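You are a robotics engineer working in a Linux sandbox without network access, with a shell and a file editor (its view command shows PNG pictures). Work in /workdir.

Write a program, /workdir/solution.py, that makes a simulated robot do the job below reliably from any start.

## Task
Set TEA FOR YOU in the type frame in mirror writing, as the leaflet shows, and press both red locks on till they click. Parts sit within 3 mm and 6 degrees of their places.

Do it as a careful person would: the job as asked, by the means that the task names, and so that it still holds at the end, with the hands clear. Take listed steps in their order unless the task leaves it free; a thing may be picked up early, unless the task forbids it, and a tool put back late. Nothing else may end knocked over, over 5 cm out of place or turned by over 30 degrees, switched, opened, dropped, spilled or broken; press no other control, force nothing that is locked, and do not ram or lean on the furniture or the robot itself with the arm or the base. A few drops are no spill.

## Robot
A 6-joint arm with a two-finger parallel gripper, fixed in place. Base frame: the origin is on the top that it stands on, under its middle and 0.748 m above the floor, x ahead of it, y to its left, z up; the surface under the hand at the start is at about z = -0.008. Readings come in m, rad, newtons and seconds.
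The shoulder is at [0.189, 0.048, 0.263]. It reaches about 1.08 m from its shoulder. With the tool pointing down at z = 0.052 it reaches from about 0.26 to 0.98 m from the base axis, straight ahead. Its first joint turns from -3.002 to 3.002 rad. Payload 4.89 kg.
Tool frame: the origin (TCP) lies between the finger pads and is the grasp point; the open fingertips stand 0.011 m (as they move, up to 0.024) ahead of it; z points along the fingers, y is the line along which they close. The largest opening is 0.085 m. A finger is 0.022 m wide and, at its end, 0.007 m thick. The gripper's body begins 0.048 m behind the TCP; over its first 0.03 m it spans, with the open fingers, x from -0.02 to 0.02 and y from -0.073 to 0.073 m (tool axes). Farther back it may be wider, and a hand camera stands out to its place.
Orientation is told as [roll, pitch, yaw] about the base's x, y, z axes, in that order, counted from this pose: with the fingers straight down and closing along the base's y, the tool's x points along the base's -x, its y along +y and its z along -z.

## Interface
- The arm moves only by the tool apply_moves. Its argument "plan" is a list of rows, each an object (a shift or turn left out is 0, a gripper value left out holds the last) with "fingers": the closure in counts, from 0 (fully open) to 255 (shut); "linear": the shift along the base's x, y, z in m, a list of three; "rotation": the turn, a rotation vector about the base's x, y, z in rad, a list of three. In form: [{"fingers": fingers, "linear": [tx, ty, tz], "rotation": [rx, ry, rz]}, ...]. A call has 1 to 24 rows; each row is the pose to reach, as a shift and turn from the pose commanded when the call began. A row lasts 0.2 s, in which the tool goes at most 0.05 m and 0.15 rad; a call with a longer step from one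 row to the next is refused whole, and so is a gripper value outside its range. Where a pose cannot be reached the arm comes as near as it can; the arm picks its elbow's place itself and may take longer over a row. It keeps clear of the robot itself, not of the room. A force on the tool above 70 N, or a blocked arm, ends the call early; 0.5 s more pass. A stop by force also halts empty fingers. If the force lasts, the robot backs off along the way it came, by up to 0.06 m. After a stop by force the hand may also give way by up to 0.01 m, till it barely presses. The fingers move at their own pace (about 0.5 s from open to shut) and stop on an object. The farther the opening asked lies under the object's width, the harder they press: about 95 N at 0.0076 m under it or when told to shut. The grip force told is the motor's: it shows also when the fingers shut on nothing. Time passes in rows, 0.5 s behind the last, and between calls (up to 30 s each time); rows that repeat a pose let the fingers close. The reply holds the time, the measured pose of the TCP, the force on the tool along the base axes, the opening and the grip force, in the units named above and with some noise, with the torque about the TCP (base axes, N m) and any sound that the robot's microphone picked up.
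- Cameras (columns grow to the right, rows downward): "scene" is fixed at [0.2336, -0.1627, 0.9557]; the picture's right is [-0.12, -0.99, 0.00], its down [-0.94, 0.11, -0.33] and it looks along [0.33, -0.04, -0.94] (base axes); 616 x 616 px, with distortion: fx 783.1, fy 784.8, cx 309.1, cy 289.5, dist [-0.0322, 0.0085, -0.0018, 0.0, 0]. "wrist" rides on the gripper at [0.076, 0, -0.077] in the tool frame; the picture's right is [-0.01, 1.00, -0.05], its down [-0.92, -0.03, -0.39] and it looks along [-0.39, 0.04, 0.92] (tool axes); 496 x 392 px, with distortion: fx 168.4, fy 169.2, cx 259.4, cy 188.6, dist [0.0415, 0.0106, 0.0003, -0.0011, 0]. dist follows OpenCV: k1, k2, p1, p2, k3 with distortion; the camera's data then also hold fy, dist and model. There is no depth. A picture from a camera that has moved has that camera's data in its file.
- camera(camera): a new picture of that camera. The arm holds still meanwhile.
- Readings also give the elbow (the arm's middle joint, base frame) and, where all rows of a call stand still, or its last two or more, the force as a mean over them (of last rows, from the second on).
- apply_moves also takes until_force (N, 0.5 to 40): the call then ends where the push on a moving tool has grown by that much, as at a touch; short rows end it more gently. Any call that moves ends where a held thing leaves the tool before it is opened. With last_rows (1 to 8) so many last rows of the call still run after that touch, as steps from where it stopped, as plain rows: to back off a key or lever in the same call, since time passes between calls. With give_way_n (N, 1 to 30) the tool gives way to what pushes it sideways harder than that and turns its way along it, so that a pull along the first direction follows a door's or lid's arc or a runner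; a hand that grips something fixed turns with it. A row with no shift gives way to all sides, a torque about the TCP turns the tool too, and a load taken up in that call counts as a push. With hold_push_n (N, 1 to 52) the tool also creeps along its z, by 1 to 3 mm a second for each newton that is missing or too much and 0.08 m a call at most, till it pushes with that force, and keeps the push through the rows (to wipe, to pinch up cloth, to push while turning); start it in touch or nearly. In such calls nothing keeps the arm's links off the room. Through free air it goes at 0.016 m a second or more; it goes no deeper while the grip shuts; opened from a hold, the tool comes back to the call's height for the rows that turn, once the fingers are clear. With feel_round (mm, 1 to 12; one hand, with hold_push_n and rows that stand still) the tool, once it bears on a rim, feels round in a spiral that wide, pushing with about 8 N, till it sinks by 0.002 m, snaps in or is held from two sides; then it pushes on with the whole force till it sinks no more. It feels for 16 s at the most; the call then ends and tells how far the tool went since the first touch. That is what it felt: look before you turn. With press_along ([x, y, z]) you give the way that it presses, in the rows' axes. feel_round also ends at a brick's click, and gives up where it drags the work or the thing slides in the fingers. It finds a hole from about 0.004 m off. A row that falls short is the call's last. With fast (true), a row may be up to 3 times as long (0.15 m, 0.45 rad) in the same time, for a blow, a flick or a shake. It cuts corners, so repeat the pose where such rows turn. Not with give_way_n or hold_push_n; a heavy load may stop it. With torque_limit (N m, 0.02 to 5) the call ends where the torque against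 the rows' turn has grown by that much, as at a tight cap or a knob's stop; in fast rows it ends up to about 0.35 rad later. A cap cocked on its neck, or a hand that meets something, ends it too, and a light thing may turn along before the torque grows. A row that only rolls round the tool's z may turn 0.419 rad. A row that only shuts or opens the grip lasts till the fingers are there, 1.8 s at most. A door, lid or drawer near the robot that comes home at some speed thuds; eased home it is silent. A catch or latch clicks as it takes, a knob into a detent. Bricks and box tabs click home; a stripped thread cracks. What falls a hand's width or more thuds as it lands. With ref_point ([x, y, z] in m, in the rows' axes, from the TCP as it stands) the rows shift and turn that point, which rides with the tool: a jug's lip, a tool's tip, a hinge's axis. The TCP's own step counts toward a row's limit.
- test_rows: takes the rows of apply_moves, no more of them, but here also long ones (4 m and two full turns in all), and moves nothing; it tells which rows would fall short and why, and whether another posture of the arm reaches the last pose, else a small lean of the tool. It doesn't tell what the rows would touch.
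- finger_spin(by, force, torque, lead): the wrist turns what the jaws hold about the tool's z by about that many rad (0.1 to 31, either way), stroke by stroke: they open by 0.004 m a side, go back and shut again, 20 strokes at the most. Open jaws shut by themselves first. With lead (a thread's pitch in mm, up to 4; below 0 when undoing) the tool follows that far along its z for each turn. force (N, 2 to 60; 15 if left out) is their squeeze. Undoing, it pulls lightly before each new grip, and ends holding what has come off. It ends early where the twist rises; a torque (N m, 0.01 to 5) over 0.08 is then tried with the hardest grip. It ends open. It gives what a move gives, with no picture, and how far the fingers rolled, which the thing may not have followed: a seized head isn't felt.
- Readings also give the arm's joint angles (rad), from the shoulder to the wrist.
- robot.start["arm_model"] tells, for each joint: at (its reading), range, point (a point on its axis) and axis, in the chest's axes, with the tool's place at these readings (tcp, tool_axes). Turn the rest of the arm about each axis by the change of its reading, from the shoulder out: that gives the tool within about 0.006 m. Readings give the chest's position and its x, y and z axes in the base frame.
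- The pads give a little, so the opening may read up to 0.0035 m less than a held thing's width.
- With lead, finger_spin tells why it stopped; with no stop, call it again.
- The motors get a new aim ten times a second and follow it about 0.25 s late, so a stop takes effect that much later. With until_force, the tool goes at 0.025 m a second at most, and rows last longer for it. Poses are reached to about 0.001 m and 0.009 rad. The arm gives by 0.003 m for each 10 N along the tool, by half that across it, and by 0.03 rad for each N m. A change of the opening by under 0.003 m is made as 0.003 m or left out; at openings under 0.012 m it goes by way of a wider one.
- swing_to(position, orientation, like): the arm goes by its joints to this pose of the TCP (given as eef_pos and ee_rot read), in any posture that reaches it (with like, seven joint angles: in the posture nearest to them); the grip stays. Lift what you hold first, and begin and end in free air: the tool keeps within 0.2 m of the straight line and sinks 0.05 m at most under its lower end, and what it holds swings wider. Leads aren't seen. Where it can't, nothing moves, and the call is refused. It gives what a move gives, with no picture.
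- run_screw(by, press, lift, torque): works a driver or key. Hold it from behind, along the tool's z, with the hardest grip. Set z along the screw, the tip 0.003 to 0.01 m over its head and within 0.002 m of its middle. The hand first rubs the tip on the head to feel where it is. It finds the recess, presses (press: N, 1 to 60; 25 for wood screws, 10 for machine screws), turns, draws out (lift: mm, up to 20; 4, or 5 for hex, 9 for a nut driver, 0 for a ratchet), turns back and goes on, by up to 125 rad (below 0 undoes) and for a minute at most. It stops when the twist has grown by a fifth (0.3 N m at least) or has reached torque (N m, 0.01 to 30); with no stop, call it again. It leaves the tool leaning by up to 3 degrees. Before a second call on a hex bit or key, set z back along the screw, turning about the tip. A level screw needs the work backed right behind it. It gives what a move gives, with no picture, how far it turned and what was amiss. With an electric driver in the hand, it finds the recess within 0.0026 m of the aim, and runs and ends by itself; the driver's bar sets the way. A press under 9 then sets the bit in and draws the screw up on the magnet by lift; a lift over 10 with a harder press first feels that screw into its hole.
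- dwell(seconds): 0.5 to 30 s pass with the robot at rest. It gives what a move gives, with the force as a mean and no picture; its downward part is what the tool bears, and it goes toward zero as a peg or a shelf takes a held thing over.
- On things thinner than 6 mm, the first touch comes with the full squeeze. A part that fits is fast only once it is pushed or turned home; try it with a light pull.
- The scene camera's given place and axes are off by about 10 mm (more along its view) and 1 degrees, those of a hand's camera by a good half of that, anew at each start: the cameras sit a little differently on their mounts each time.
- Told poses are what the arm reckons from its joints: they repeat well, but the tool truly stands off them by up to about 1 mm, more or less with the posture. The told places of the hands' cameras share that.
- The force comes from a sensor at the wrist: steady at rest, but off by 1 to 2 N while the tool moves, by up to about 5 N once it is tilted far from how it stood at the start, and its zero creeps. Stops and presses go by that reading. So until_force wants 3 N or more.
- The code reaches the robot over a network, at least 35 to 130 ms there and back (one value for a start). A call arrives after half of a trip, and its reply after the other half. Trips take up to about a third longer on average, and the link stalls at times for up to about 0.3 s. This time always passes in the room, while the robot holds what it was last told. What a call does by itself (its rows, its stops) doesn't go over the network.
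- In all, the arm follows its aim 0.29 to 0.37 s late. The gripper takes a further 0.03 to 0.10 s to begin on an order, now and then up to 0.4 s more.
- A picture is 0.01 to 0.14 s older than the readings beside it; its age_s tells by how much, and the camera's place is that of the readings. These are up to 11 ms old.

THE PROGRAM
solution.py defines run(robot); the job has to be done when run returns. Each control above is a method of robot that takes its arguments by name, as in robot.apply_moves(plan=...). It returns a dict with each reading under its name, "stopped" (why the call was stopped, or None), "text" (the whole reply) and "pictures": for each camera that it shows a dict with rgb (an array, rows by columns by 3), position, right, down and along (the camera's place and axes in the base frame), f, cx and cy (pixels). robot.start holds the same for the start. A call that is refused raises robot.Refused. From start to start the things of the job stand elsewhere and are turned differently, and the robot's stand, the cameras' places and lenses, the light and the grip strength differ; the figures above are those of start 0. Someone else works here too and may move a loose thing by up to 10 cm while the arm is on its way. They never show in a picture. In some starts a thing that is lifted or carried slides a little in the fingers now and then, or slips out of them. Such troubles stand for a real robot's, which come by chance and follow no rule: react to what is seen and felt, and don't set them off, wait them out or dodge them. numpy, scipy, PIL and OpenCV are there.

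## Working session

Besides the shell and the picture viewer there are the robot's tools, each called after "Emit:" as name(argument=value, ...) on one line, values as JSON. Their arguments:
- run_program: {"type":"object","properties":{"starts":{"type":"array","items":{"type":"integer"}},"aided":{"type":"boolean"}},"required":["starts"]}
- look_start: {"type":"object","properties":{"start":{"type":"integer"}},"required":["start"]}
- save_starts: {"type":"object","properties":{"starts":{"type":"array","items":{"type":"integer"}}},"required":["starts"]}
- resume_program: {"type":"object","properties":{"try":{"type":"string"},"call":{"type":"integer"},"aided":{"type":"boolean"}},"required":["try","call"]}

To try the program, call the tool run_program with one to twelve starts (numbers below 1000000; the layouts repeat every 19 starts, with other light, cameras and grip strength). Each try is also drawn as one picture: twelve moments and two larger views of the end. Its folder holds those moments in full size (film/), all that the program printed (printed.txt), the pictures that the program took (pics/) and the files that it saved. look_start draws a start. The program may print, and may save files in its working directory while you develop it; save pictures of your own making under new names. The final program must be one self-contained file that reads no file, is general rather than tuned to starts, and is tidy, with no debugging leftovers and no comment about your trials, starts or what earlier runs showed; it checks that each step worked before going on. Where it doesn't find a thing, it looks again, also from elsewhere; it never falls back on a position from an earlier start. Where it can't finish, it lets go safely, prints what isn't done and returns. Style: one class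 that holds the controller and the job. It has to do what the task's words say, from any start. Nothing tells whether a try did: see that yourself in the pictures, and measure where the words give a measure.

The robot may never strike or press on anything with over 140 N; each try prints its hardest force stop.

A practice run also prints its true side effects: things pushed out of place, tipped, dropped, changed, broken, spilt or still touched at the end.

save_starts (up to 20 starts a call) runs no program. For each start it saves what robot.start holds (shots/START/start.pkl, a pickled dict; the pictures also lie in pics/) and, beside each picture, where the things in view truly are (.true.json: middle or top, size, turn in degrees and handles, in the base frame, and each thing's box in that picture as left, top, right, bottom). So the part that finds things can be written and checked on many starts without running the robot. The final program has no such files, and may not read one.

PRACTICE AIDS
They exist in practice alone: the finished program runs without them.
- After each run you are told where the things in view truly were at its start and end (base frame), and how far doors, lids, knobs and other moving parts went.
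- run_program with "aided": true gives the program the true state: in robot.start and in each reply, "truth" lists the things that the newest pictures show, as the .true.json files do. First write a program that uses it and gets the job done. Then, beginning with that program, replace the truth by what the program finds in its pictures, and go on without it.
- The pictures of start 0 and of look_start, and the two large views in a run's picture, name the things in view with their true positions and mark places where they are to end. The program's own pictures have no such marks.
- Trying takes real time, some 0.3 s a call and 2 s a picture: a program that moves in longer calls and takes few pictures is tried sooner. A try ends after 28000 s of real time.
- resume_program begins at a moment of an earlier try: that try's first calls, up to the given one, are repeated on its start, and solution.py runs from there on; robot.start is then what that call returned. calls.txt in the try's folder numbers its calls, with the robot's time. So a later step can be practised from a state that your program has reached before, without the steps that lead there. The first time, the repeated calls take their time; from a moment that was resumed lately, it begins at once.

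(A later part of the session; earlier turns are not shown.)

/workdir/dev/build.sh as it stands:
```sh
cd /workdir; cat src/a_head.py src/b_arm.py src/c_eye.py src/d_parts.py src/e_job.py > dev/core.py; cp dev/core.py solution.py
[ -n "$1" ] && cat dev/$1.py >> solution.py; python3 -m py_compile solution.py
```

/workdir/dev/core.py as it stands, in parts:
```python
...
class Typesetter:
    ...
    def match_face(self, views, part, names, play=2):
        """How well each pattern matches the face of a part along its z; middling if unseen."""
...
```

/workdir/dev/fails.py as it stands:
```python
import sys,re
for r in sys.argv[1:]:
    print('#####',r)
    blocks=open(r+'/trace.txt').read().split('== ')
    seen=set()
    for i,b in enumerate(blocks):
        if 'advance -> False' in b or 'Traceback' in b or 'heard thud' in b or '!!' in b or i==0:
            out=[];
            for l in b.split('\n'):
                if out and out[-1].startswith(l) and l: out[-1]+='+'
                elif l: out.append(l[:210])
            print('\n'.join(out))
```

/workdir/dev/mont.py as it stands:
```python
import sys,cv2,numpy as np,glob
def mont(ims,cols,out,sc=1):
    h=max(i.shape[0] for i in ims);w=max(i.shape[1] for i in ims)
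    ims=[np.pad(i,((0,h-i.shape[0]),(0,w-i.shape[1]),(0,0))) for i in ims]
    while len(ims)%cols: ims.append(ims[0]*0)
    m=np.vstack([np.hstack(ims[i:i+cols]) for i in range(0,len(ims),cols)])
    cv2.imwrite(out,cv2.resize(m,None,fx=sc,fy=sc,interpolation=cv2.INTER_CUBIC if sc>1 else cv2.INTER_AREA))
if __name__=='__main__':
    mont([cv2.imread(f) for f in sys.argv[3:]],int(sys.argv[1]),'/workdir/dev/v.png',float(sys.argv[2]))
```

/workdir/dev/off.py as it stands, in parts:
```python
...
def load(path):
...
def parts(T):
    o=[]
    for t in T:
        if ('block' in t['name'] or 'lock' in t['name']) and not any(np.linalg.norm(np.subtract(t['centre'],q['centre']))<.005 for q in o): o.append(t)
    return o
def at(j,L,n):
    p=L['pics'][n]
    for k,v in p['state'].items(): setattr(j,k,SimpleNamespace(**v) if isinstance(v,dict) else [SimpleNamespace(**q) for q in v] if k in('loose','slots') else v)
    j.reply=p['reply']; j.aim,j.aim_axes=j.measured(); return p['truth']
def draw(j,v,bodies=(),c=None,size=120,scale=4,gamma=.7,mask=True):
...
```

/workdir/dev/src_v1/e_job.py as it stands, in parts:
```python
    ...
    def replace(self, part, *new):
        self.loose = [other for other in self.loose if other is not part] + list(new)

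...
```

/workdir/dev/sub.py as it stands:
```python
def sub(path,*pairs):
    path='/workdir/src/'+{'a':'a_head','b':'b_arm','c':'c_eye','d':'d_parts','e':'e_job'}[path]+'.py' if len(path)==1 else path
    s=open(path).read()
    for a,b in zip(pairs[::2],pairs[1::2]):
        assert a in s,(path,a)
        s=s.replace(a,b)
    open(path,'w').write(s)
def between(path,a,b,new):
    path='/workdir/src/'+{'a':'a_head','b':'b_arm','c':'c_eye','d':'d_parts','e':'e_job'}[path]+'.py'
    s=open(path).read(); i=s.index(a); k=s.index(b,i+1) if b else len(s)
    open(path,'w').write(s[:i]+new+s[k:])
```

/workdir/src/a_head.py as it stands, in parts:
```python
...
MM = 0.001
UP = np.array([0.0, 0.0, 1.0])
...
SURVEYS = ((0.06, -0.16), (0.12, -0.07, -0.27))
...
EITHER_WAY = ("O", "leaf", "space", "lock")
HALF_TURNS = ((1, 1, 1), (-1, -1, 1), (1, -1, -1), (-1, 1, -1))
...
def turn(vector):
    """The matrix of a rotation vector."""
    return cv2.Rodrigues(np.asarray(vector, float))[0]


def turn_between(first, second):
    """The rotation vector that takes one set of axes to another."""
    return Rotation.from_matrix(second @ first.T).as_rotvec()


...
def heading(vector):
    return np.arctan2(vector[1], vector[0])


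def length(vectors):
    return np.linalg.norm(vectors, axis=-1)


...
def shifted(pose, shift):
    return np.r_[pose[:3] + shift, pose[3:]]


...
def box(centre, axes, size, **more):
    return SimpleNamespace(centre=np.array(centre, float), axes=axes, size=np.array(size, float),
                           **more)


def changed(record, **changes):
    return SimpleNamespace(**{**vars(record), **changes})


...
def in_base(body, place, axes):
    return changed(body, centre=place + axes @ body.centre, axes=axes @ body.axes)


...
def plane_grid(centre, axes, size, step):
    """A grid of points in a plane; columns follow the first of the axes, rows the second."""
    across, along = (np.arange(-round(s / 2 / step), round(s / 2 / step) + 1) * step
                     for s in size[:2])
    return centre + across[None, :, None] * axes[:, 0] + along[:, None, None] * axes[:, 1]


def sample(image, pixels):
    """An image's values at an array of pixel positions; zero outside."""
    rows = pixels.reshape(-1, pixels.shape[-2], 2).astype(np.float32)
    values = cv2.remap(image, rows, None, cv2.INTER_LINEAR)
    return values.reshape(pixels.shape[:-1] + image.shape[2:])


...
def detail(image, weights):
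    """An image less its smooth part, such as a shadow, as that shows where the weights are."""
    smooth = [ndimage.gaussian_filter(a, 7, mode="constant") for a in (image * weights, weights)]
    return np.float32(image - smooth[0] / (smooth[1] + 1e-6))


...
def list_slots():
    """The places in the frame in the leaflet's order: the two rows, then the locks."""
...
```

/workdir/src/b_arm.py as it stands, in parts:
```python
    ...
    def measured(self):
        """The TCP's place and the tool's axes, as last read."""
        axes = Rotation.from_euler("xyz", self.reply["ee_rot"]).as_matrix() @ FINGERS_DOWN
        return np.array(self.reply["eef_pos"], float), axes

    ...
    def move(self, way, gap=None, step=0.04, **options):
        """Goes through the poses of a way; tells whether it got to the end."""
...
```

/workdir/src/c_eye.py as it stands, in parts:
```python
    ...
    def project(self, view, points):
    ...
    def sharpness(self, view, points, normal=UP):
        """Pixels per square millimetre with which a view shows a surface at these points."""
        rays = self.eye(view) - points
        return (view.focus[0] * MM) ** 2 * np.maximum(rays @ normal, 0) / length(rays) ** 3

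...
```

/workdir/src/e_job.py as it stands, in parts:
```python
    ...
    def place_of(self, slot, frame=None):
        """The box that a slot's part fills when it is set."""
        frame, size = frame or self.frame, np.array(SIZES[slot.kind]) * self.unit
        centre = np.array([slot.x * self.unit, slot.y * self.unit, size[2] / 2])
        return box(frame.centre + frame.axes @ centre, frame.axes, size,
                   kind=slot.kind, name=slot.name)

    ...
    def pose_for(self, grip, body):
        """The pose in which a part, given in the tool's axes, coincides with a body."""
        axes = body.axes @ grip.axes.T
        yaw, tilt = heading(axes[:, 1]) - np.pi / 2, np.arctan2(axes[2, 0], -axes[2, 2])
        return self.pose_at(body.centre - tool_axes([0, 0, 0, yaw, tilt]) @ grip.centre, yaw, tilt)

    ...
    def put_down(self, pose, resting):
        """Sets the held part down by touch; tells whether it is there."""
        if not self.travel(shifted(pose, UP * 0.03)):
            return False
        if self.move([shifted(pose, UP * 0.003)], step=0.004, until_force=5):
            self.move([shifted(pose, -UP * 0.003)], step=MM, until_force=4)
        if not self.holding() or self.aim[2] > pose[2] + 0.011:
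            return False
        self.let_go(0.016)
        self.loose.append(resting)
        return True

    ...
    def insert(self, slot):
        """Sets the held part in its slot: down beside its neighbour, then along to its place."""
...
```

```bash
cd /workdir && cat > /tmp/ed.py <<'E'
import sys; sys.path.insert(0,'dev')
from sub import *
sub('e','''            self.move([shifted(pose, -UP * 0.003)], step=MM, until_force=4)
        slot.filled''','''            self.move([shifted(pose, -UP * 0.004)], step=MM, until_force=4)
        slot.filled''')
E
python3 /tmp/ed.py
cat > dev/harness1.py <<'E'


import pickle, time, traceback, functools
np.set_printoptions(suppress=True,linewidth=200,precision=1)
class Spy:
    def __init__(s,r): s.r=r; s.start=r.start; s.Refused=r.Refused; s.pics=[]; s.tests=0; s.calls=0; s.truth=r.start.get('truth') or []; s.t=0; s.events=[]
    def apply_moves(s,**k):
        r=s.r.apply_moves(**k); s.calls+=1; s.t=r['time']
        if 'out of reach' in r['text'] or r.get('heard') or r['stopped'] and 'as much as was asked' not in r['stopped']:
            why=[l for l in r['text'].split('\n') if 'out of reach' in l]
            print('      STOP',s.t,{a:b for a,b in k.items() if a!='plan'},(why[0][48:] if why else str(r['stopped']))[:110],'| heard',r.get('heard'),'F',r['ft_force'],'gap',r['finger_gap'])
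            if 'left the tool' in str(r['stopped']): s.events.append('drop')
        return r
    def test_rows(s,**k): s.tests+=1; s.calls+=1; return s.r.test_rows(**k)
    def camera(s,**k):
        r=s.r.camera(**k); s.calls+=1; s.truth=r.get('truth') or []; p=dict(r['pictures'][k['camera']]); p['truth']=s.truth; s.pics.append(p); return r
def brief(x):
    if isinstance(x,SimpleNamespace):
        if hasattr(x,'filled'): return f'<{x.name}>'
        if not hasattr(x,'centre'): return 'view'
        return f"[{getattr(x,'name',None) or getattr(x,'kind','')} {x.centre*1e3} yaw{np.degrees(heading(x.axes[:,1]))-90:.0f} up{np.round(x.axes[2],2).tolist()}"+''.join(f' {k[0]}{getattr(x,k):.2f}' for k in('fit','match','score') if hasattr(x,k))+']'
    if isinstance(x,np.ndarray): return str(np.r_[x[:3]*1e3,np.degrees(x[3:])])
    if isinstance(x,(tuple,list)): return '('+' '.join(map(brief,x))+')' if len(x)<5 else f'{len(x)} items'
    if isinstance(x,float): return f'{x:.3f}'
    return str(x)
class Dbg(Typesetter):
    def state(self): return {k:(dict(vars(v)) if isinstance(v,SimpleNamespace) else [dict(vars(q)) for q in v] if k in('loose','slots') else v) for k,v in vars(self).items() if k in('mount_error','unit','frame','board','leaflet','board_z','grey','grey_red','held','loose','slots')}
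    def look(self):
        v=super().look(); p=self.robot.pics[-1]; p['free']=np.packbits(v.free>0); p['state']=self.state(); p['reply']={k:self.reply[k] for k in('eef_pos','ee_rot','finger_gap')}
        p['why']=[f.name for f in traceback.extract_stack() if hasattr(Typesetter,f.name)]; return v
    def true(self,b):
        T=[t for t in self.robot.truth if 'lock' in t['name']]
        if not T: return ''
        t=min(T,key=lambda t:length(b.centre-t['centre']))
        return f"TRUE {t['name']} off {(t['centre']-b.centre)@b.axes*1e3} dyaw {(t['yaw']-np.degrees(heading(b.axes[:,0]))+90)%180-90:.0f} tilt {t['tilt']}"
    def confirm(self,views,part):
        r=super().confirm(views,part); print('     confirm pic',len(self.robot.pics)-1,'->',f'fit {r.fit:.2f} moved {(r.centre-part.centre)*1e3}' if r else '!! None',self.true(r or part)); return r
    def fit_frame(self,views,guess):
        f=self.frame; r=super().fit_frame(views,guess); t=[t for t in self.robot.truth if 'frame' in t['name']]
        print('     frame pic',len(self.robot.pics)-1,len(views),f"fit {r.fit:.2f} moved",((r.centre-f.centre)@f.axes*1e3)[:2],f'{np.degrees(turn_between(f.axes,r.axes)[2]):.1f}','true off',t and ((t[0]['centre']-r.centre)@f.axes*1e3)[:2])
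        if self.held and len(views)==1: print('     inhand',self.true(in_base(self.held,*self.measured())))
        return r
    def take_stock(self,*a,**k):
        r=super().take_stock(*a,**k); print('  STOCK pic',len(self.robot.pics)-1,' '.join(f"{p.name or '?'+p.kind}{'' if p.axes[2,2]>.98 else '~'}:{p.score:.1f}" for p in self.loose),'missing',r); return r
    def push(self,force,**k):
        a=self.aim; super().push(force,**k); print('     push',force,k,(self.aim-a)@self.frame.axes*1e3,self.reply['ft_force'])
    def sits(self,views,slot):
        r=super().sits(views,slot)
        if not r: print('     !! sits False pic',len(self.robot.pics)-1,slot.name,self.true(self.place_of(slot)))
        return r
    def verdict(self):
        T=max((p['truth'] for p in self.robot.pics[-3:]),key=len); F=[t for t in T if 'frame' in t['name']]
        if not F: return 'no truth'
        f=box(F[0]['centre'],turn(UP*np.radians(F[0]['yaw'])),self.frame.size); bad=[]; worst=[0,0]
        for s in self.slots:
            p=self.place_of(s,f); t=min((t for t in T if 'lock' in t['name']),key=lambda t:length(p.centre-t['centre']))
            d=(t['centre']-p.centre-UP*.0007*(s.kind in('letter','leaf')))@p.axes*1e3; m=180 if s.name in EITHER_WAY else 360
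            a=max(abs((t['yaw']-F[0]['yaw']+m/2)%m-m/2),t['tilt'])
            if length(d)>2.6 or a>5 or (f' {s.name.lower()} ' if s.kind=='letter' else s.name) not in t['name']: bad.append((s.name,t['name'],d,a))
            else: worst=np.maximum(worst,[length(d),a])
        return f'worst {worst} bad {bad[:2]} ({len(bad)})'
def traced(name):
    f=getattr(Dbg,name)
    def g(self,*a,**k):
        n=self.robot.tests; c=self.robot.calls
        if name=='advance': print(f'== t{self.robot.t} call {c} advance',brief(a[0]))
        r=f(self,*a,**k)
        if name in('plan_move',): print('   plan_move tests',self.robot.tests-n,r and ('pick',brief(self.pose_for(r[0],a[0])),'put',brief(r[2])))
        elif name=='lower_into': print('     lower',r,(self.measured()[0]-a[0][:3])@self.frame.axes*1e3)
        elif name in('choose','inspect','find_tumbled'): print('  ',name,'pic',len(self.robot.pics)-1,'->',brief(r),self.true(r) if r and name!='choose' else '')
        elif name=='travel':
            if not r and 'look_from' not in [f.name for f in traceback.extract_stack()]: print('   travel -> False',brief(a[0]))
        elif r is None or r is False or r is np.False_: print('  ',name,'->',r)
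        if name=='advance' and not r: self.fails.append(a[0].name)
        return r
    setattr(Dbg,name,g)
for _n in('advance','choose','inspect','find_tumbled','plan_move','pick','put_down','hover','insert','press','lower_into','travel'):
    if hasattr(Dbg,_n): traced(_n)
def run(robot):
    spy=Spy(robot); j=globals().get('Job',Dbg)(spy); j.fails=[]; t=time.process_time()
    import io,sys,contextlib
    buf=io.StringIO()
    with contextlib.redirect_stdout(buf):
        try: j.run()
        except Exception: traceback.print_exc(file=buf)
    open('trace.txt','w').write(buf.getvalue())
    pickle.dump(dict(start=dict(robot.start),pics=spy.pics,truth=[],state=j.state()),open('log.pkl','wb'))
    print(buf.getvalue()[-300:] if 'Traceback' in buf.getvalue() else buf.getvalue().strip().split('\n')[-1])
    print('cpu',round(time.process_time()-t),'pics',len(spy.pics),'tests',spy.tests,'clicks',j.clicks,'fails',j.fails,spy.events,j.verdict())
E
sh dev/build.sh harness1; cat > dev/e18.py <<'E'
from off import *
def want(p): return {'le':p['name'].split()[1].upper(),'re':'lock','sp':'space'}[p['name'][:2]].replace('BLOCK','leaf')
for r in sys.argv[1:]:
    j,V,T,L=load(r); j.slots=list_slots(); j.loose=[]; V=V[:17]; T=sum((p['truth'] for p in L['pics'][:17]),[]); o=[]
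    t=time.time(); j.take_stock(V,SURVEYS[0]); P=j.loose; t=time.time()-t
    for p in parts(T):
        near=[g for g in P if length(g.centre[:2]-p['centre'][:2])<.006]
        if not near: o.append(want(p)+' MISSING'+str(((p['centre']-j.board.centre)@j.board.axes).round(3))); continue
        g=near[0]; P=[q for q in P if q is not g]
        o.append(f"{want(p)}{'' if want(p)==g.name else '!'+str(g.name)+g.kind} {g.score:.2f}/{g.match:.2f}")
    print(r[5:],round(t),j.frame.fit,' | '.join(o),'FALSE',[(g.kind,round(float(g.score),2),((g.centre-j.board.centre)@j.board.axes).round(3)) for g in P])
E
python3 dev/e18.py runs/015_start34 runs/015_start12; df -h /workdir | tail -1; du -sh runs
```

```text
015_start34 21 0.8808361141103914 leaf 2.97/0.96 | A!Noneletter 1.49/0.55 | E 2.62/0.92 | T 2.76/0.94 | leaf 2.92/0.96 | U 2.53/0.96 | O!Noneletter 1.58/0.55 | Y 2.42/0.95 | R 2.74/0.95 | O 2.81/0.96 | F 2.78/0.95 | lock 1.89/0.58 | lock 1.85/0.57 | P 2.76/0.94 | space 1.85/0.00 | L 2.63/0.93 FALSE []
015_start12 22 0.77788367733931 leaf 2.72/0.95 | A 2.75/0.94 | E 2.30/0.91 | T 2.62/0.90 | leaf 2.70/0.92 | U 2.51/0.94 | O 2.20/0.93 | Y 2.27/0.92 | space 1.71/0.00 | R 2.50/0.91 | O 2.19/0.94 | F 2.66/0.94 | lock 1.78/0.59 | lock 1.68/0.72 | P 2.62/0.92 | L 2.28/0.88 FALSE []
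/dev/vda        252G  2.2G   79G   3% /
726M	runs
```

Emit:
run_program(starts=[25,34,12,5], aided=true)

```text
start 25: the program ran to its end; ended at 987 s after 867 calls; force stops 0; side effects: none; picture: runs/016_start25/film.png
truly, at the start (base frame, m): leaf block middle [0.446, -0.593, 0.017], turned 160.0 degrees; letter a block middle [0.466, -0.652, 0.017], turned 10.0 degrees; letter e block middle [0.249, -0.384, 0.017], turned -142.0 degrees; letter t block middle [0.439, -0.258, 0.017], turned 65.0 degrees; leaf block middle [0.295, -0.225, 0.017], turned 18.0 degrees; letter u block middle [0.267, -0.672, 0.017], turned 6.0 degrees; letter o block middle [0.424, -0.515, 0.017], turned 131.0 degrees; letter y block middle [0.415, -0.376, 0.017], turned 119.0 degrees; space block middle [0.374, -0.196, 0.014], turned 123.0 degrees; letter r block middle [0.148, -0.313, 0.005], turned -58.0 degrees; letter o block middle [0.448, -0.315, 0.017], turned 97.0 degrees; letter f block middle [0.262, -0.282, 0.017], turned -61.0 degrees; red lock middle [0.432, -0.154, 0.013], turned 72.0 degrees; red lock middle [0.406, -0.105, 0.013], turned 112.0 degrees; type frame middle [0.342, -0.418, 0.013], turned -78.0 degrees; teal project board middle [0.362, -0.414, 0.0], turned -78.0 degrees
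truly, at the end (base frame, m): leaf block middle [0.37, -0.449, 0.024], turned 102.0 degrees; letter a block middle [0.358, -0.391, 0.024], turned -78.0 degrees; letter e block middle [0.361, -0.407, 0.024], turned -78.0 degrees; letter t block middle [0.365, -0.424, 0.024], turned -78.0 degrees; leaf block middle [0.352, -0.366, 0.024], turned -78.0 degrees; letter u block middle [0.309, -0.365, 0.024], turned -78.0 degrees; letter o block middle [0.327, -0.448, 0.024], turned 102.0 degrees; letter y block middle [0.317, -0.398, 0.024], turned -78.0 degrees; space block middle [0.319, -0.415, 0.022], turned 102.0 degrees; letter r block middle [0.323, -0.432, 0.024], turned -78.0 degrees; letter o block middle [0.313, -0.382, 0.024], turned 102.0 degrees; letter f block middle [0.331, -0.467, 0.024], turned -78.0 degrees; red lock middle [0.334, -0.483, 0.023], turned 102.0 degrees; red lock middle [0.376, -0.474, 0.023], turned -78.0 degrees; type frame middle [0.342, -0.419, 0.013], turned -78.0 degrees; teal project board middle [0.362, -0.415, 0.0], turned -78.0 degrees
The type is set and both locks have clicked.
cpu 85 pics 124 tests 265 clicks 2 fails ['R', 'lock', 'lock'] ['drop'] worst [2. 0.] bad [] (0)

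start 34: the program ran to its end; ended at 683 s after 623 calls; force stops 0; side effects: none; picture: runs/016_start34/film.png
truly, at the start (base frame, m): leaf block middle [0.228, 0.749, 0.022], turned -10.0 degrees; letter a block middle [0.277, 0.38, 0.008], turned -178.0 degrees; letter e block middle [0.029, 0.523, 0.022], turned 14.0 degrees; letter t block middle [0.362, 0.749, 0.022], turned -107.0 degrees; leaf block middle [0.153, 0.687, 0.022], turned -25.0 degrees; letter u block middle [0.423, 0.528, 0.011], turned -80.0 degrees; letter o block middle [0.343, 0.461, 0.008], turned 79.0 degrees; letter y block middle [0.192, 0.357, 0.022], turned -22.0 degrees; letter r block middle [0.312, 0.713, 0.022], turned -136.0 degrees; letter o block middle [0.106, 0.404, 0.022], turned 2.0 degrees; letter f block middle [0.062, 0.593, 0.022], turned -2.0 degrees; red lock middle [0.089, 0.631, 0.018], turned 141.0 degrees; red lock middle [0.137, 0.605, 0.018], turned -19.0 degrees; letter p block middle [0.386, 0.622, 0.022], turned 53.0 degrees; type frame middle [0.186, 0.537, 0.018], turned 45.0 degrees; teal project board middle [0.173, 0.551, 0.005], turned 45.0 degrees
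truly, at the end (base frame, m): leaf block middle [0.196, 0.577, 0.029], turned -135.0 degrees; letter a block middle [0.153, 0.533, 0.029], turned 45.0 degrees; letter e block middle [0.165, 0.546, 0.029], turned 45.0 degrees; letter t block middle [0.177, 0.558, 0.029], turned 45.0 degrees; leaf block middle [0.134, 0.516, 0.029], turned -135.0 degrees; letter u block middle [0.159, 0.479, 0.029], turned 45.0 degrees; letter o block middle [0.22, 0.54, 0.029], turned 45.0 degrees; letter y block middle [0.183, 0.503, 0.029], turned 45.0 degrees; space block middle [0.196, 0.515, 0.027], turned 45.0 degrees; letter r block middle [0.208, 0.528, 0.029], turned 45.0 degrees; letter o block middle [0.171, 0.491, 0.029], turned 45.0 degrees; letter f block middle [0.232, 0.552, 0.029], turned 45.0 degrees; red lock middle [0.245, 0.564, 0.028], turned -135.0 degrees; red lock middle [0.214, 0.595, 0.028], turned 45.0 degrees; type frame middle [0.186, 0.537, 0.018], turned 45.0 degrees; teal project board middle [0.173, 0.551, 0.005], turned 45.0 degrees
The type is set and both locks have clicked.
cpu 32 pics 80 tests 185 clicks 2 fails [] [] worst [1.4 0. ] bad [] (0)

start 12: the program ran to its end; ended at 677 s after 669 calls; force stops 0; side effects: none; picture: runs/016_start12/film.png
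truly, at the start (base frame, m): leaf block middle [0.233, -0.49, 0.021], turned 22.0 degrees; letter a block middle [0.204, -0.334, 0.021], turned 47.0 degrees; letter e block middle [0.362, -0.49, 0.021], turned -146.0 degrees; letter t block middle [0.524, -0.525, 0.021], turned -79.0 degrees; leaf block middle [0.489, -0.588, 0.021], turned 93.0 degrees; letter u block middle [0.068, -0.451, 0.021], turned -124.0 degrees; letter o block middle [0.571, -0.274, 0.009], turned 158.0 degrees; letter y block middle [0.148, -0.228, 0.021], turned 0.0 degrees; space block middle [0.128, -0.377, 0.018], turned 140.0 degrees; letter r block middle [0.406, -0.553, 0.021], turned -98.0 degrees; letter o block middle [0.627, -0.503, 0.021], turned -107.0 degrees; letter f block middle [0.289, -0.303, 0.021], turned -74.0 degrees; red lock middle [0.178, -0.441, 0.017], turned -91.0 degrees; red lock middle [0.242, -0.551, 0.017], turned -97.0 degrees; leaflet middle [0.254, -0.681, 0.13], turned 165.0 degrees; letter p block middle [0.151, -0.268, 0.021], turned 173.0 degrees
truly, at the end (base frame, m): leaf block middle [0.373, -0.435, 0.029], turned 166.0 degrees; letter a block middle [0.347, -0.428, 0.029], turned 166.0 degrees; letter e block middle [0.33, -0.424, 0.029], turned 165.0 degrees; letter t block middle [0.313, -0.42, 0.029], turned 165.0 degrees; leaf block middle [0.287, -0.413, 0.029], turned 166.0 degrees; letter u block middle [0.392, -0.395, 0.029], turned 165.0 degrees; letter o block middle [0.375, -0.391, 0.029], turned 165.0 degrees; letter y block middle [0.358, -0.386, 0.029], turned 165.0 degrees; space block middle [0.341, -0.382, 0.026], turned 165.0 degrees; letter r block middle [0.324, -0.377, 0.029], turned 165.0 degrees; letter o block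 middle [0.307, -0.373, 0.029], turned 165.0 degrees; letter f block middle [0.29, -0.368, 0.029], turned 165.0 degrees; red lock middle [0.273, -0.364, 0.028], turned -15.0 degrees; red lock middle [0.262, -0.406, 0.028], turned 166.0 degrees; type frame middle [0.327, -0.401, 0.017], turned 166.0 degrees; teal project board middle [0.322, -0.42, 0.004], turned 165.0 degrees
The type is set and both locks have clicked.
cpu 45 pics 86 tests 228 clicks 2 fails ['Y'] [] worst [1.5 1. ] bad [] (0)

start 5: the program ran to its end; ended at 846 s after 821 calls; force stops 0; side effects: none; picture: runs/016_start5/film.png
truly, at the start (base frame, m): leaf block middle [0.347, -0.582, 0.015], turned -155.0 degrees; letter a block middle [0.06, -0.394, 0.004], turned 171.0 degrees; letter e block middle [0.261, -0.631, 0.015], turned 142.0 degrees; letter t block middle [0.118, -0.451, 0.015], turned 164.0 degrees; leaf block middle [0.204, -0.307, 0.015], turned -2.0 degrees; letter u block middle [0.082, -0.608, 0.015], turned -133.0 degrees; letter o block middle [0.31, -0.359, 0.015], turned 49.0 degrees; letter y block middle [0.213, -0.628, 0.015], turned -128.0 degrees; space block middle [0.246, -0.148, 0.013], turned -26.0 degrees; letter r block middle [0.298, -0.271, 0.015], turned -59.0 degrees; letter o block middle [0.219, -0.769, 0.004], turned -116.0 degrees; letter f block middle [0.128, -0.268, 0.015], turned -170.0 degrees; red lock middle [0.313, -0.228, 0.012], turned 20.0 degrees; red lock middle [0.198, -0.546, 0.012], turned 7.0 degrees; leaflet middle [0.486, -0.51, 0.125], turned -95.0 degrees; teal project board middle [0.223, -0.429, -0.002], turned -93.0 degrees
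truly, at the end (base frame, m): leaf block middle [0.225, -0.463, 0.023], turned 87.0 degrees; letter a block middle [0.227, -0.403, 0.023], turned -92.0 degrees; letter e block middle [0.227, -0.42, 0.023], turned -92.0 degrees; letter t block middle [0.226, -0.437, 0.023], turned -92.0 degrees; leaf block middle [0.228, -0.376, 0.023], turned -92.0 degrees; letter u block middle [0.185, -0.366, 0.023], turned -92.0 degrees; letter o block middle [0.185, -0.383, 0.023], turned 88.0 degrees; letter y block middle [0.184, -0.4, 0.023], turned -92.0 degrees; space block middle [0.184, -0.418, 0.02], turned -92.0 degrees; letter r block middle [0.182, -0.435, 0.023], turned -92.0 degrees; letter o block middle [0.182, -0.452, 0.023], turned -92.0 degrees; letter f block middle [0.181, -0.47, 0.023], turned -92.0 degrees; red lock middle [0.224, -0.49, 0.022], turned 87.0 degrees; red lock middle [0.18, -0.489, 0.022], turned -93.0 degrees; type frame middle [0.205, -0.428, 0.012], turned -93.0 degrees; teal project board middle [0.223, -0.429, -0.002], turned -93.0 degrees
The type is set and both locks have clicked.
cpu 46 pics 105 tests 304 clicks 2 fails ['leaf'] [] worst [2.1 1. ] bad [] (0)
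```

```bash
cd /workdir && python3 dev/fails.py runs/016_start* | cut -c1-200; grep -h "push\|snap" runs/016_start{34,12,5}/trace.txt | cut -c1-150
```

```text
##### runs/016_start12
     frame pic 16 17 fit 0.78 moved [ 0. -0.] 0.0 true off [ 0.4 -0.2]
     frame pic 16 17 fit 0.78 moved [-0. -0.] 0.0 true off [ 0.4 -0.2]
  STOCK pic 16 leaf:2.7 A:2.7 P:2.7 leaf:2.7 T:2.7 F:2.6 R:2.5 L:2.3 E:2.3 O:2.3 U:2.2 O:2.2 lock~:1.7 space:1.7 lock~:1.7 missing []
t276.9 call 233 advance <Y>
   choose pic 37 -> None 
   advance -> False
     frame pic 47 10 fit 0.74 moved [0.2 0.4] 0.1 true off [0.1 0.6]
     frame pic 47 10 fit 0.74 moved [0.2 0.4] 0.1 true off [0.2 0.6]
  STOCK pic 47 P:2.6 F:2.6 R:2.5 Y:2.4 O:2.3 L:2.3 lock~:1.8 space:1.7 lock~:1.7 missing []
t312.7 call 280 advance <Y>
   choose pic 47 -> [Y [ 148.1 -227.6   20.6] yaw-1 up[-0.0, -0.0, 1.0] f0.71 m0.93 s2.35] 
   plan_move tests 10 ('pick', '[ 148.  -233.7   40.5  -90.9   17.2]', 'put', '[ 491.1 -341.8   40.5  -34.8   17.2]')
     confirm pic 48 -> !! None TRUE letter y block off [-0.1 -0.4  0.4] dyaw 1 tilt 0
     confirm pic 50 -> fit 0.87 moved [0.2 0.3 0. ] TRUE letter y block off [-0.3 -0.8  0.4] dyaw 2 tilt 0
##### runs/016_start25
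     frame pic 16 17 fit 0.90 moved [-0. -0.] 0.0 true off [-0.7 -0.1]
     frame pic 16 17 fit 0.90 moved [-0. -0.] -0.0 true off [-0.7 -0.1]
  STOCK pic 16 leaf:2.9 leaf:2.9 O:2.8 F:2.8 Y:2.8 P:2.8 L:2.8 T:2.7 A:2.7 U:2.7 E:2.7 O:2.6 lock~:1.8 space:1.8 lock~:1.7 ?letter~:1.4 missing []
t424.3 call 346 advance <R>
   choose pic 47 -> [R [ 377.7 -256.5   16.4] yaw-258 up[0.0, -0.0, 1.0] f0.91 m0.82 s2.15] 
     confirm pic 48 -> fit 0.93 moved [ 0.7 -0.4  0. ] TRUE letter r block off [0.9 0.2 0.6] dyaw -1 tilt 0
   travel -> False [ 324.  -435.8   78.   -77.9    0. ]
   hover -> None
   insert -> False
   advance -> False
     frame pic 58 10 fit 0.85 moved [-0.1  0.1] 0.0 true off [-0.6 -0. ]+
  STOCK pic 58 F:2.8 P:2.8 R:2.8 O:2.7 L:2.7 lock~:1.8 lock~:1.8 missing []
t583.0 call 485 advance <lock>
   choose pic 70 -> [lock [ 431.8 -154.3   13.6] yaw-107 up[1.0, -0.0, 0.0] f0.92 m0.60 s1.76] 
   plan_move tests 14 ('pick', '[ 438.3 -133.5   31.9   72.6   49.8]', 'put', '[ 357.7 -250.7   37.7   12.5  -40.1]')
     confirm pic 71 -> fit 0.99 moved [-0.2  0.5  0. ] TRUE red lock off [-0.6  0.5 -0.1] dyaw 0 tilt 90
      STOP 598.9 {} stopped in row 13: the held thing left the tool; the commanded pose is now the measured one | heard None F [0.3, -0.4, -0.4] gap 0.0159
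   travel -> False [ 357.7 -250.7   67.7   12.5  -40.1]
   put_down -> False
   advance -> False
     frame pic 81 10 fit 0.82 moved [-0.  -0.1] -0.1 true off [-0.6  0. ]
     frame pic 81 10 fit 0.82 moved [ 0.  -0.1] -0.1 true off [-0.7  0. ]
  STOCK pic 81 P:2.8 L:2.7 lock~:1.9 lock~:1.8 missing []
t698.3 call 601 advance <lock>
   choose pic 86 -> [lock [ 375.6 -246.7   15.9] yaw-259 up[0.0, -0.0, 1.0] f0.94 m0.15 s1.78] 
     confirm pic 87 -> !! None TRUE red lock off [ 0.4  0.3 -0.9] dyaw 0 tilt 180
     confirm pic 91 -> !! None TRUE red lock off [ 0.4  0.3 -0.9] dyaw 0 tilt 180
   pick -> False
   advance -> False
     frame pic 109 18 fit 0.87 moved [-0.  -0.1] 0.0 true off []+
  STOCK pic 109 P:2.7 L:2.7 lock~:1.8 lock~:1.7 missing []
##### runs/016_start34
     frame pic 16 17 fit 0.89 moved [-0. -0.] 0.0 true off [-0.9  0.4]+
  STOCK pic 16 leaf:3.0 leaf:2.9 O:2.8 P:2.8 F:2.8 T:2.7 R:2.7 L:2.6 E:2.6 U:2.6 Y:2.5 lock~:1.9 lock~:1.8 space:1.8 ?letter~:1.6 ?letter~:1.5 missing []
##### runs/016_start5
     frame pic 16 17 fit 0.88 moved [0. 0.] -0.0 true off [0.1 0.8]
     frame pic 16 17 fit 0.88 moved [ 0. -0.] -0.0 true off [0.1 0.8]
  STOCK pic 16 leaf:3.0 T:2.8 O:2.8 P:2.7 F:2.7 leaf:2.7 R:2.7 Y:2.7 E:2.6 U:2.5 A:2.3 lock~:1.9 lock~:1.8 space:1.7 space~:1.2 missing []
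t271.4 call 227 advance <leaf>
   choose pic 32 -> [leaf [ 346.7 -581.1   14.1] yaw25 up[0.0, 0.0, 1.0] f0.86 m0.94 s2.68] 
     confirm pic 33 -> !! None TRUE leaf block off [ 17.7 -55.1   0.9] dyaw 3 tilt 0
     confirm pic 37 -> !! None TRUE leaf block off [ 17.7 -55.1   0.9] dyaw 3 tilt 0
   pick -> False
   advance -> False
     frame pic 47 10 fit 0.90 moved [0.3 0.3] -0.5 true off [0.6 0. ]+
  STOCK pic 47 leaf:2.8 O:2.8 F:2.7 P:2.7 Y:2.7 R:2.7 U:2.6 O:2.3 lock~:1.8 lock~:1.7 space:1.7 missing ['space']
   find_tumbled pic 50 -> None 
   find_tumbled pic 53 -> None 
   find_tumbled pic 56 -> None 
      STOP 586.0 {'until_force': 4} stopped in row 14: the force on the tool changed by as much as was asked; the commanded pose now lies on the r | h
      STOP 665.5 {'hold_push_n': 8, 'feel_round': 2} stopped in row 6: it sank and bears again, or is held from two sides; the commanded pose is now t
     push 8 {'feel_round': 2} [-1.3 -0.5 -7.8] [0.7, 1.0, 2.0]
     push 18 {} [-0.   0.2 -0.3] [-1.0, 3.6, 17.2]
      STOP 588.5 {'hold_push_n': 30} None | heard snap F [-2.3, 6.9, 31.2] gap 0.0057
     push 30 {} [ 0.5  0.1 -1.1] [-2.3, 6.9, 31.2]
      STOP 662.2 {'hold_push_n': 18} None | heard snap F [-1.9, 3.6, 18.0] gap 0.0061
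     push 18 {} [ 0.1 -0.1 -1.2] [-1.9, 3.6, 18.0]
     push 8 {'feel_round': 2} [ 1.7 -0.4 -6.9] [4.3, -1.5, 5.3]
     push 8 {'feel_round': 2} [-0.2 -0.9 -7. ] [3.9, -4.5, 4.9]
      STOP 748.7 {'hold_push_n': 8, 'feel_round': 2} stopped in row 6: it sank and bears again, or is held from two sides; the commanded pose is now t
     push 8 {'feel_round': 2} [ 0.2  1.9 -7.7] [0.5, 0.0, -0.3]
      STOP 817.9 {'hold_push_n': 8, 'feel_round': 2} stopped in row 6: it sank and bears again, or is held from two sides; the commanded pose is now t
     push 8 {'feel_round': 2} [ 1.8  1.9 -6.3] [-0.2, 0.9, 0.4]
      STOP 831.2 {'hold_push_n': 18} None | heard snap F [-0.5, 4.8, 17.7] gap 0.0055
     push 18 {} [ 0.3  0.5 -1.2] [-0.5, 4.8, 17.7]
```

```bash
cd /workdir && awk '/== t/{p=($2>="t380" && $2<"t470")||($2>="t630")} p' runs/016_start25/trace.txt | cut -c1-175 | tail -n +8 | grep -v "frame pic"; awk '/advance <lock>/{p=1} p' runs/016_start5/trace.txt | cut -c1-230
```

```text
   choose pic 46 -> [R [ 377.7 -256.5   17.4] yaw56 up[0.0, 1.0, 0.0] f0.91 m0.82 s2.15] 
   plan_move tests 7 ('pick', '[ 392.1 -266.3   32.1  -34.2   49.8]', 'put', '[ 363.3 -259.4   33.9   11.7  -40.1]')
     confirm pic 47 -> fit 0.96 moved [-0.4  0.4  0. ] TRUE letter r block off [ 0.4 -0.4  0.5] dyaw -1 tilt 90
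== t424.3 call 346 advance <R>
   choose pic 47 -> [R [ 377.7 -256.5   16.4] yaw-258 up[0.0, -0.0, 1.0] f0.91 m0.82 s2.15] 
     confirm pic 48 -> fit 0.93 moved [ 0.7 -0.4  0. ] TRUE letter r block off [0.9 0.2 0.6] dyaw -1 tilt 0
   travel -> False [ 324.  -435.8   78.   -77.9    0. ]
   hover -> None
   insert -> False
   advance -> False
  STOCK pic 58 F:2.8 P:2.8 R:2.8 O:2.7 L:2.7 lock~:1.8 lock~:1.8 missing []
== t635.0 call 550 advance <lock>
   inspect pic 85 -> [lock [ 418.1 -173.5   13.6] yaw58 up[1.0, 0.0, -0.0] f0.94 m0.15 s1.78] TRUE red lock off [-0.6  0.3 -0.4] dyaw 0 tilt 90
   choose pic 85 -> [lock [ 418.1 -173.5   13.6] yaw58 up[1.0, 0.0, -0.0] f0.94 m0.15 s1.78] 
   plan_move tests 10 ('pick', '[ 406.4 -191.9   31.9 -122.4   49.8]', 'put', '[ 372.1 -228.7   37.7  -79.1  -40.1]')
     confirm pic 86 -> fit 1.00 moved [-0.2 -0.5  0. ] TRUE red lock off [-0.6  0.5 -0.9] dyaw -0 tilt 90
== t698.3 call 601 advance <lock>
   choose pic 86 -> [lock [ 375.6 -246.7   15.9] yaw-259 up[0.0, -0.0, 1.0] f0.94 m0.15 s1.78] 
     confirm pic 87 -> !! None TRUE red lock off [ 0.4  0.3 -0.9] dyaw 0 tilt 180
     confirm pic 91 -> !! None TRUE red lock off [ 0.4  0.3 -0.9] dyaw 0 tilt 180
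   pick -> False
   advance -> False
  STOCK pic 109 P:2.7 L:2.7 lock~:1.8 lock~:1.7 missing []
== t788.1 call 712 advance <lock>
   choose pic 109 -> [lock [ 406.6 -104.6   13.6] yaw-69 up[1.0, 0.0, -0.0] f0.91 m0.69 s1.79] 
   plan_move tests 4 ('pick', '[402.3 -93.5  35.4 -68.9 -28.6]', 'put', '[ 411.3 -123.1   33.2 -105.8   49.8]')
     confirm pic 110 -> fit 0.98 moved [0.3 0.  0. ] TRUE red lock off [-0.6 -0.9 -0. ] dyaw -0 tilt 90
== t837.2 call 731 advance <lock>
   choose pic 110 -> [lock [ 416.5 -104.8   15.9] yaw-106 up[-0.0, -0.0, 1.0] f0.91 m0.69 s1.79] 
     confirm pic 111 -> fit 0.96 moved [-0.1 -1.5  0. ] TRUE red lock off [-0.3 -0.5 -0.9] dyaw -0 tilt 0
     inhand TRUE red lock off [-0.5 -0.4 -0.2] dyaw -0 tilt 0
     lower True [ 0.8 -0.3  1.5]
== t864.5 call 754 advance <lock>
     push 18 {} [ 0.8 -0.2 -0.4] [-1.5, 2.3, 17.8]
     push 30 {} [ 0.3 -0.2 -0.2] [-1.3, 4.3, 30.2]
     push 41 {} [ 0.2  0.2 -0.2] [-2.4, 6.5, 40.3]
      STOP 878.2 {'hold_push_n': 52} None | heard snap F [-3.3, 9.3, 53.0] gap 0.0052
     push 52 {} [ 0.2  0.3 -1. ] [-3.3, 9.3, 53.0]
== t879.9 call 769 advance <lock>
   choose pic 114 -> [lock [ 375.8 -247.2   15.9] yaw-79 up[-0.0, 0.0, -1.0] f0.89 m0.98 s1.74] 
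   plan_move tests 9 ('pick', '[ 379.5 -266.7   32.7  -79.2   49.8]', 'put', '[ 361.3 -259.9   33.5   11.7  -40.1]')
     confirm pic 115 -> fit 0.95 moved [ 0.3 -0.1  0. ] TRUE red lock off [ 0.3 -0.   0.9] dyaw 0 tilt 180
== t902.5 call 792 advance <lock>
   choose pic 115 -> [lock [ 377.7 -256.5   13.6] yaw12 up[-1.0, 0.0, -0.0] f0.89 m0.98 s1.74] 
   plan_move tests 5 ('pick', '[ 389.4 -254.1   35.4 -168.3  -28.6]', 'put', '[ 393.4 -267.1   33.2  -34.2   49.8]')
     confirm pic 116 -> fit 1.00 moved [-1.2  0.   0. ] TRUE red lock off [0.6 0.3 0.6] dyaw -72 tilt 90
== t931.1 call 814 advance <lock>
   choose pic 116 -> [lock [ 377.7 -256.5   15.9] yaw-214 up[-0.0, -0.0, 1.0] f0.89 m0.98 s1.74] 
     confirm pic 117 -> fit 1.00 moved [ 1.6 -1.1  0. ] TRUE red lock off [-0.5  0.3 -0.9] dyaw 1 tilt 0
     inhand TRUE red lock off [-0.3  0.1 -0.5] dyaw 1 tilt 0
     lower True [-0.  -0.4  1.5]
== t957.3 call 837 advance <lock>
     push 18 {} [ 0.2 -0.  -0.2] [0.7, 1.9, 17.3]
     push 30 {} [ 0.2  0.1 -0.2] [-0.2, 4.7, 29.9]
     push 41 {} [ 0.6  0.3 -0.4] [-1.0, 8.2, 40.6]
      STOP 972.1 {'hold_push_n': 52} None | heard snap F [-2.7, 10.7, 51.0] gap 0.0052
     push 52 {} [-0.6 -0.2 -0.9] [-2.7, 10.7, 51.0]
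The type is set and both locks have clicked.
== t701.1 call 686 advance <lock>
   choose pic 90 -> [lock [ 312.  -228.    11.2] yaw-161 up[1.0, -0.0, 0.0] f0.80 m0.71 s1.73] 
   plan_move tests 7 ('pick', '[ 332.4 -221.1   29.3   18.7   49.8]', 'put', '[ 300.7 -314.5   35.1    1.3  -40.1]')
     confirm pic 91 -> fit 0.93 moved [-0.4 -0.5  0. ] TRUE red lock off [ 0.8 -0.   1.5] dyaw -0 tilt 90
== t721.6 call 707 advance <lock>
   choose pic 91 -> [lock [ 318.8 -314.1   13.6] yaw-179 up[-0.0, -0.0, 1.0] f0.80 m0.71 s1.73] 
     confirm pic 92 -> fit 1.00 moved [-1.4 -0.   0. ] TRUE red lock off [0.6 0.1 0.4] dyaw -0 tilt 0
     frame pic 93 1 fit 0.93 moved [0.  0.1] -0.1 true off [ 0.4 -0. ]
     inhand TRUE red lock off [0.9 0.1 1. ] dyaw 1 tilt 0
      STOP 748.7 {'hold_push_n': 8, 'feel_round': 2} stopped in row 6: it sank and bears again, or is held from two sides; the commanded pose is now the measured o | heard snap F [0.5, 0.0, -0.3] gap 0.0231
     push 8 {'feel_round': 2} [ 0.2  1.9 -7.7] [0.5, 0.0, -0.3]
     lower True [ 0.5  1.8 -0. ]
== t752.9 call 731 advance <lock>
   inspect pic 96 -> [lock [ 197.7 -546.1   11.2] yaw-172 up[1.0, -0.0, 0.0] f0.89 m0.73 s1.74] TRUE red lock off [ 0.8 -0.   0.4] dyaw -1 tilt 90
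   choose pic 96 -> [lock [ 197.7 -546.1   11.2] yaw-172 up[1.0, -0.0, 0.0] f0.89 m0.73 s1.74] 
   plan_move tests 4 ('pick', '[ 209.3 -544.5   32.7 -172.3  -28.6]', 'put', '[ 199.1 -605.2   30.7  -71.8   49.8]')
     confirm pic 97 -> fit 1.00 moved [-0.5 -0.2  0. ] TRUE red lock off [ 0.8 -0.2  0.8] dyaw -1 tilt 90
== t792.2 call 768 advance <lock>
   choose pic 97 -> [lock [ 193.3 -587.4   13.6] yaw-72 up[0.0, -0.0, 1.0] f0.89 m0.73 s1.74] 
     confirm pic 98 -> fit 1.00 moved [ 1.9 -1.8  0. ] TRUE red lock off [ 0.7 -0.4  0.4] dyaw -0 tilt 0
     frame pic 99 1 fit 0.94 moved [1.3 1. ] 0.5 true off [ 0.1 -0. ]
     inhand TRUE red lock off [ 1.1 -0.5  0.2] dyaw -0 tilt 0
      STOP 817.9 {'hold_push_n': 8, 'feel_round': 2} stopped in row 6: it sank and bears again, or is held from two sides; the commanded pose is now the measured o | heard None F [-0.2, 0.9, 0.4] gap 0.0231
     push 8 {'feel_round': 2} [ 1.8  1.9 -6.3] [-0.2, 0.9, 0.4]
     lower True [2.3 2.1 1.5]
== t822.5 call 792 advance <lock>
     frame pic 101 1 fit 0.97 moved [1.3 1.6] 0.4 true off [0.7 0.5]
      STOP 831.2 {'hold_push_n': 18} None | heard snap F [-0.5, 4.8, 17.7] gap 0.0055
     push 18 {} [ 0.3  0.5 -1.2] [-0.5, 4.8, 17.7]
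The type is set and both locks have clicked.
```

```bash
cd /workdir && cat dev/mont.py | head -12; cat > dev/e19.py <<'E'
from off import *
j,V,T,L=load('runs/016_start25'); at(j,L,86)
p=min(j.loose,key=lambda p:length(p.centre-(.418,-.1735,0)))
ims=[draw(j,V[n],[],p.centre,60,5) for n in range(82,88)]
cv2.imwrite('pics/a.png',np.hstack(ims))
for n in range(82,86):
    print(n,[ (j.match_face([V[n]],changed(p,axes=p.axes*s),['lock']), j.sharpness(V[n],p.centre,(p.axes*s)[:,2])) for s in HALF_TURNS[::2]])
E
python3 dev/e19.py
```

```text
import sys,cv2,numpy as np,glob
def mont(ims,cols,out,sc=1):
    h=max(i.shape[0] for i in ims);w=max(i.shape[1] for i in ims)
    ims=[np.pad(i,((0,h-i.shape[0]),(0,w-i.shape[1]),(0,0))) for i in ims]
    while len(ims)%cols: ims.append(ims[0]*0)
    m=np.vstack([np.hstack(ims[i:i+cols]) for i in range(0,len(ims),cols)])
    cv2.imwrite(out,cv2.resize(m,None,fx=sc,fy=sc,interpolation=cv2.INTER_CUBIC if sc>1 else cv2.INTER_AREA))
if __name__=='__main__':
    mont([cv2.imread(f) for f in sys.argv[3:]],int(sys.argv[1]),'/workdir/dev/v.png',float(sys.argv[2]))
82 [({'lock': 0.4}, np.float64(0.0)), ({'lock': np.float64(0.1497260476718537)}, np.float64(1.0245041883267456))]
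83 [({'lock': np.float64(0.12918181400299145)}, np.float64(0.6444955664663635)), ({'lock': 0.4}, np.float64(0.0))]
84 [({'lock': 0.4}, np.float64(0.0)), ({'lock': 0.4}, np.float64(0.02673349145405673))]
85 [({'lock': 0.4}, np.float64(0.02120598187464813)), ({'lock': 0.4}, np.float64(0.0))]
```

View /workdir/pics/a.png

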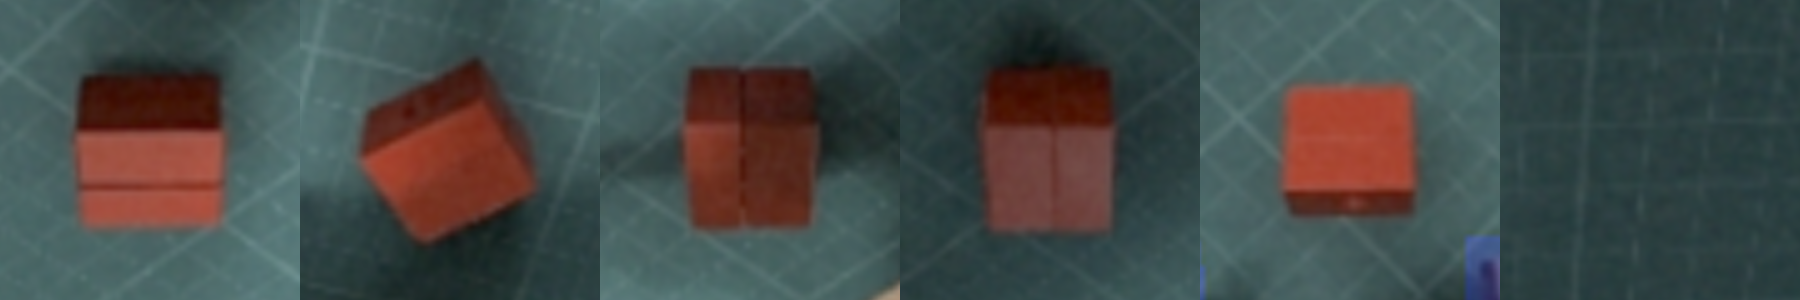

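```bash
cd /workdir && cat > dev/e20.py <<'E'
from off import *
rows=[]; tiles=[]
for r in sorted(glob.glob('runs/01[56]_*')):
    j,V,T,L=load(r); sure=[]
    for n in range(len(V)):
        at(j,L,n)
        sure+=[p for p in getattr(j,'loose',[]) if p.kind=='lock' and p.match>.5 and abs(p.axes[2,2])<.5 and not any(length(p.centre-q.centre)<.004 for q in sure)]
    at(j,L,len(V)-1)
    for n,v in enumerate(V):
        for p in sure:
            if not any('red' in t['name'] and t['tilt']==90 and length(p.centre-t['centre'])<.002 for t in L['pics'][n]['truth']): continue
            for lab,s in enumerate(HALF_TURNS[::2]):
                q=changed(p,axes=p.axes*s); c=q.centre+q.axes[:,2]*q.size[2]/2; sh=j.sharpness(v,c,q.axes[:,2])
                if sh<.12: continue
                g=plane_grid(c,q.axes,np.array([14,10])*j.unit,j.unit/2)
                g=plane_grid(c,q.axes,np.array([10,18])*j.unit,j.unit/2); px=j.project(v,g)
                if sample(v.free,px).min()<.9: continue
                d=sample(v.dark,px); rr=length(g-c)/j.unit
                rowm=d-np.median(d,0,keepdims=True); rowm=detail(rowm,np.ones_like(rowm))
                inner,outer=np.sqrt((rowm[rr<3.3]**2).mean()),np.sqrt((rowm[rr>4.5]**2).mean())
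                rows.append((lab,sh,j.match_face([v],q,['lock'])['lock'],inner,outer))
R=np.array(rows); pickle.dump(R,open('/tmp/R.pkl','wb'))
for lo,hi in((.12,.2),(.2,.35),(.35,3)):
  for lab in(0,1):
    m=(R[:,0]==lab)&(R[:,1]>lo)&(R[:,1]<hi); e=R[m,3]/(R[m,4]+.004)
    print(lo,lab,m.sum(),'ncc',np.percentile(R[m,2],[0,5,25,50,75,95,100]).round(2),'ratio',np.percentile(e,[0,5,25,50,75,95,100]).round(2))
print(j.patterns['lock'].shape)
E
python3 dev/e20.py
```

```text
0.12 0 27 ncc [0.05 0.08 0.12 0.17 0.28 0.43 0.47] ratio [0.19 0.22 0.36 0.67 0.9  1.27 1.33]
0.12 1 51 ncc [0.07 0.16 0.45 0.6  0.71 0.8  0.91] ratio [0.72 0.95 1.53 2.07 2.96 3.44 3.53]
0.2 0 32 ncc [0.03 0.06 0.13 0.19 0.27 0.36 0.43] ratio [0.26 0.29 0.44 0.62 0.77 0.98 1.08]
0.2 1 94 ncc [0.16 0.23 0.48 0.66 0.79 0.87 0.89] ratio [0.87 1.26 2.   2.77 3.17 3.85 4.67]
0.35 0 33 ncc [0.04 0.06 0.1  0.12 0.18 0.21 0.26] ratio [0.38 0.43 0.66 0.76 0.85 1.07 1.2 ]
0.35 1 82 ncc [0.16 0.29 0.61 0.78 0.84 0.91 0.95] ratio [0.84 1.24 2.45 2.96 3.37 4.16 4.59]
(21, 29)
```

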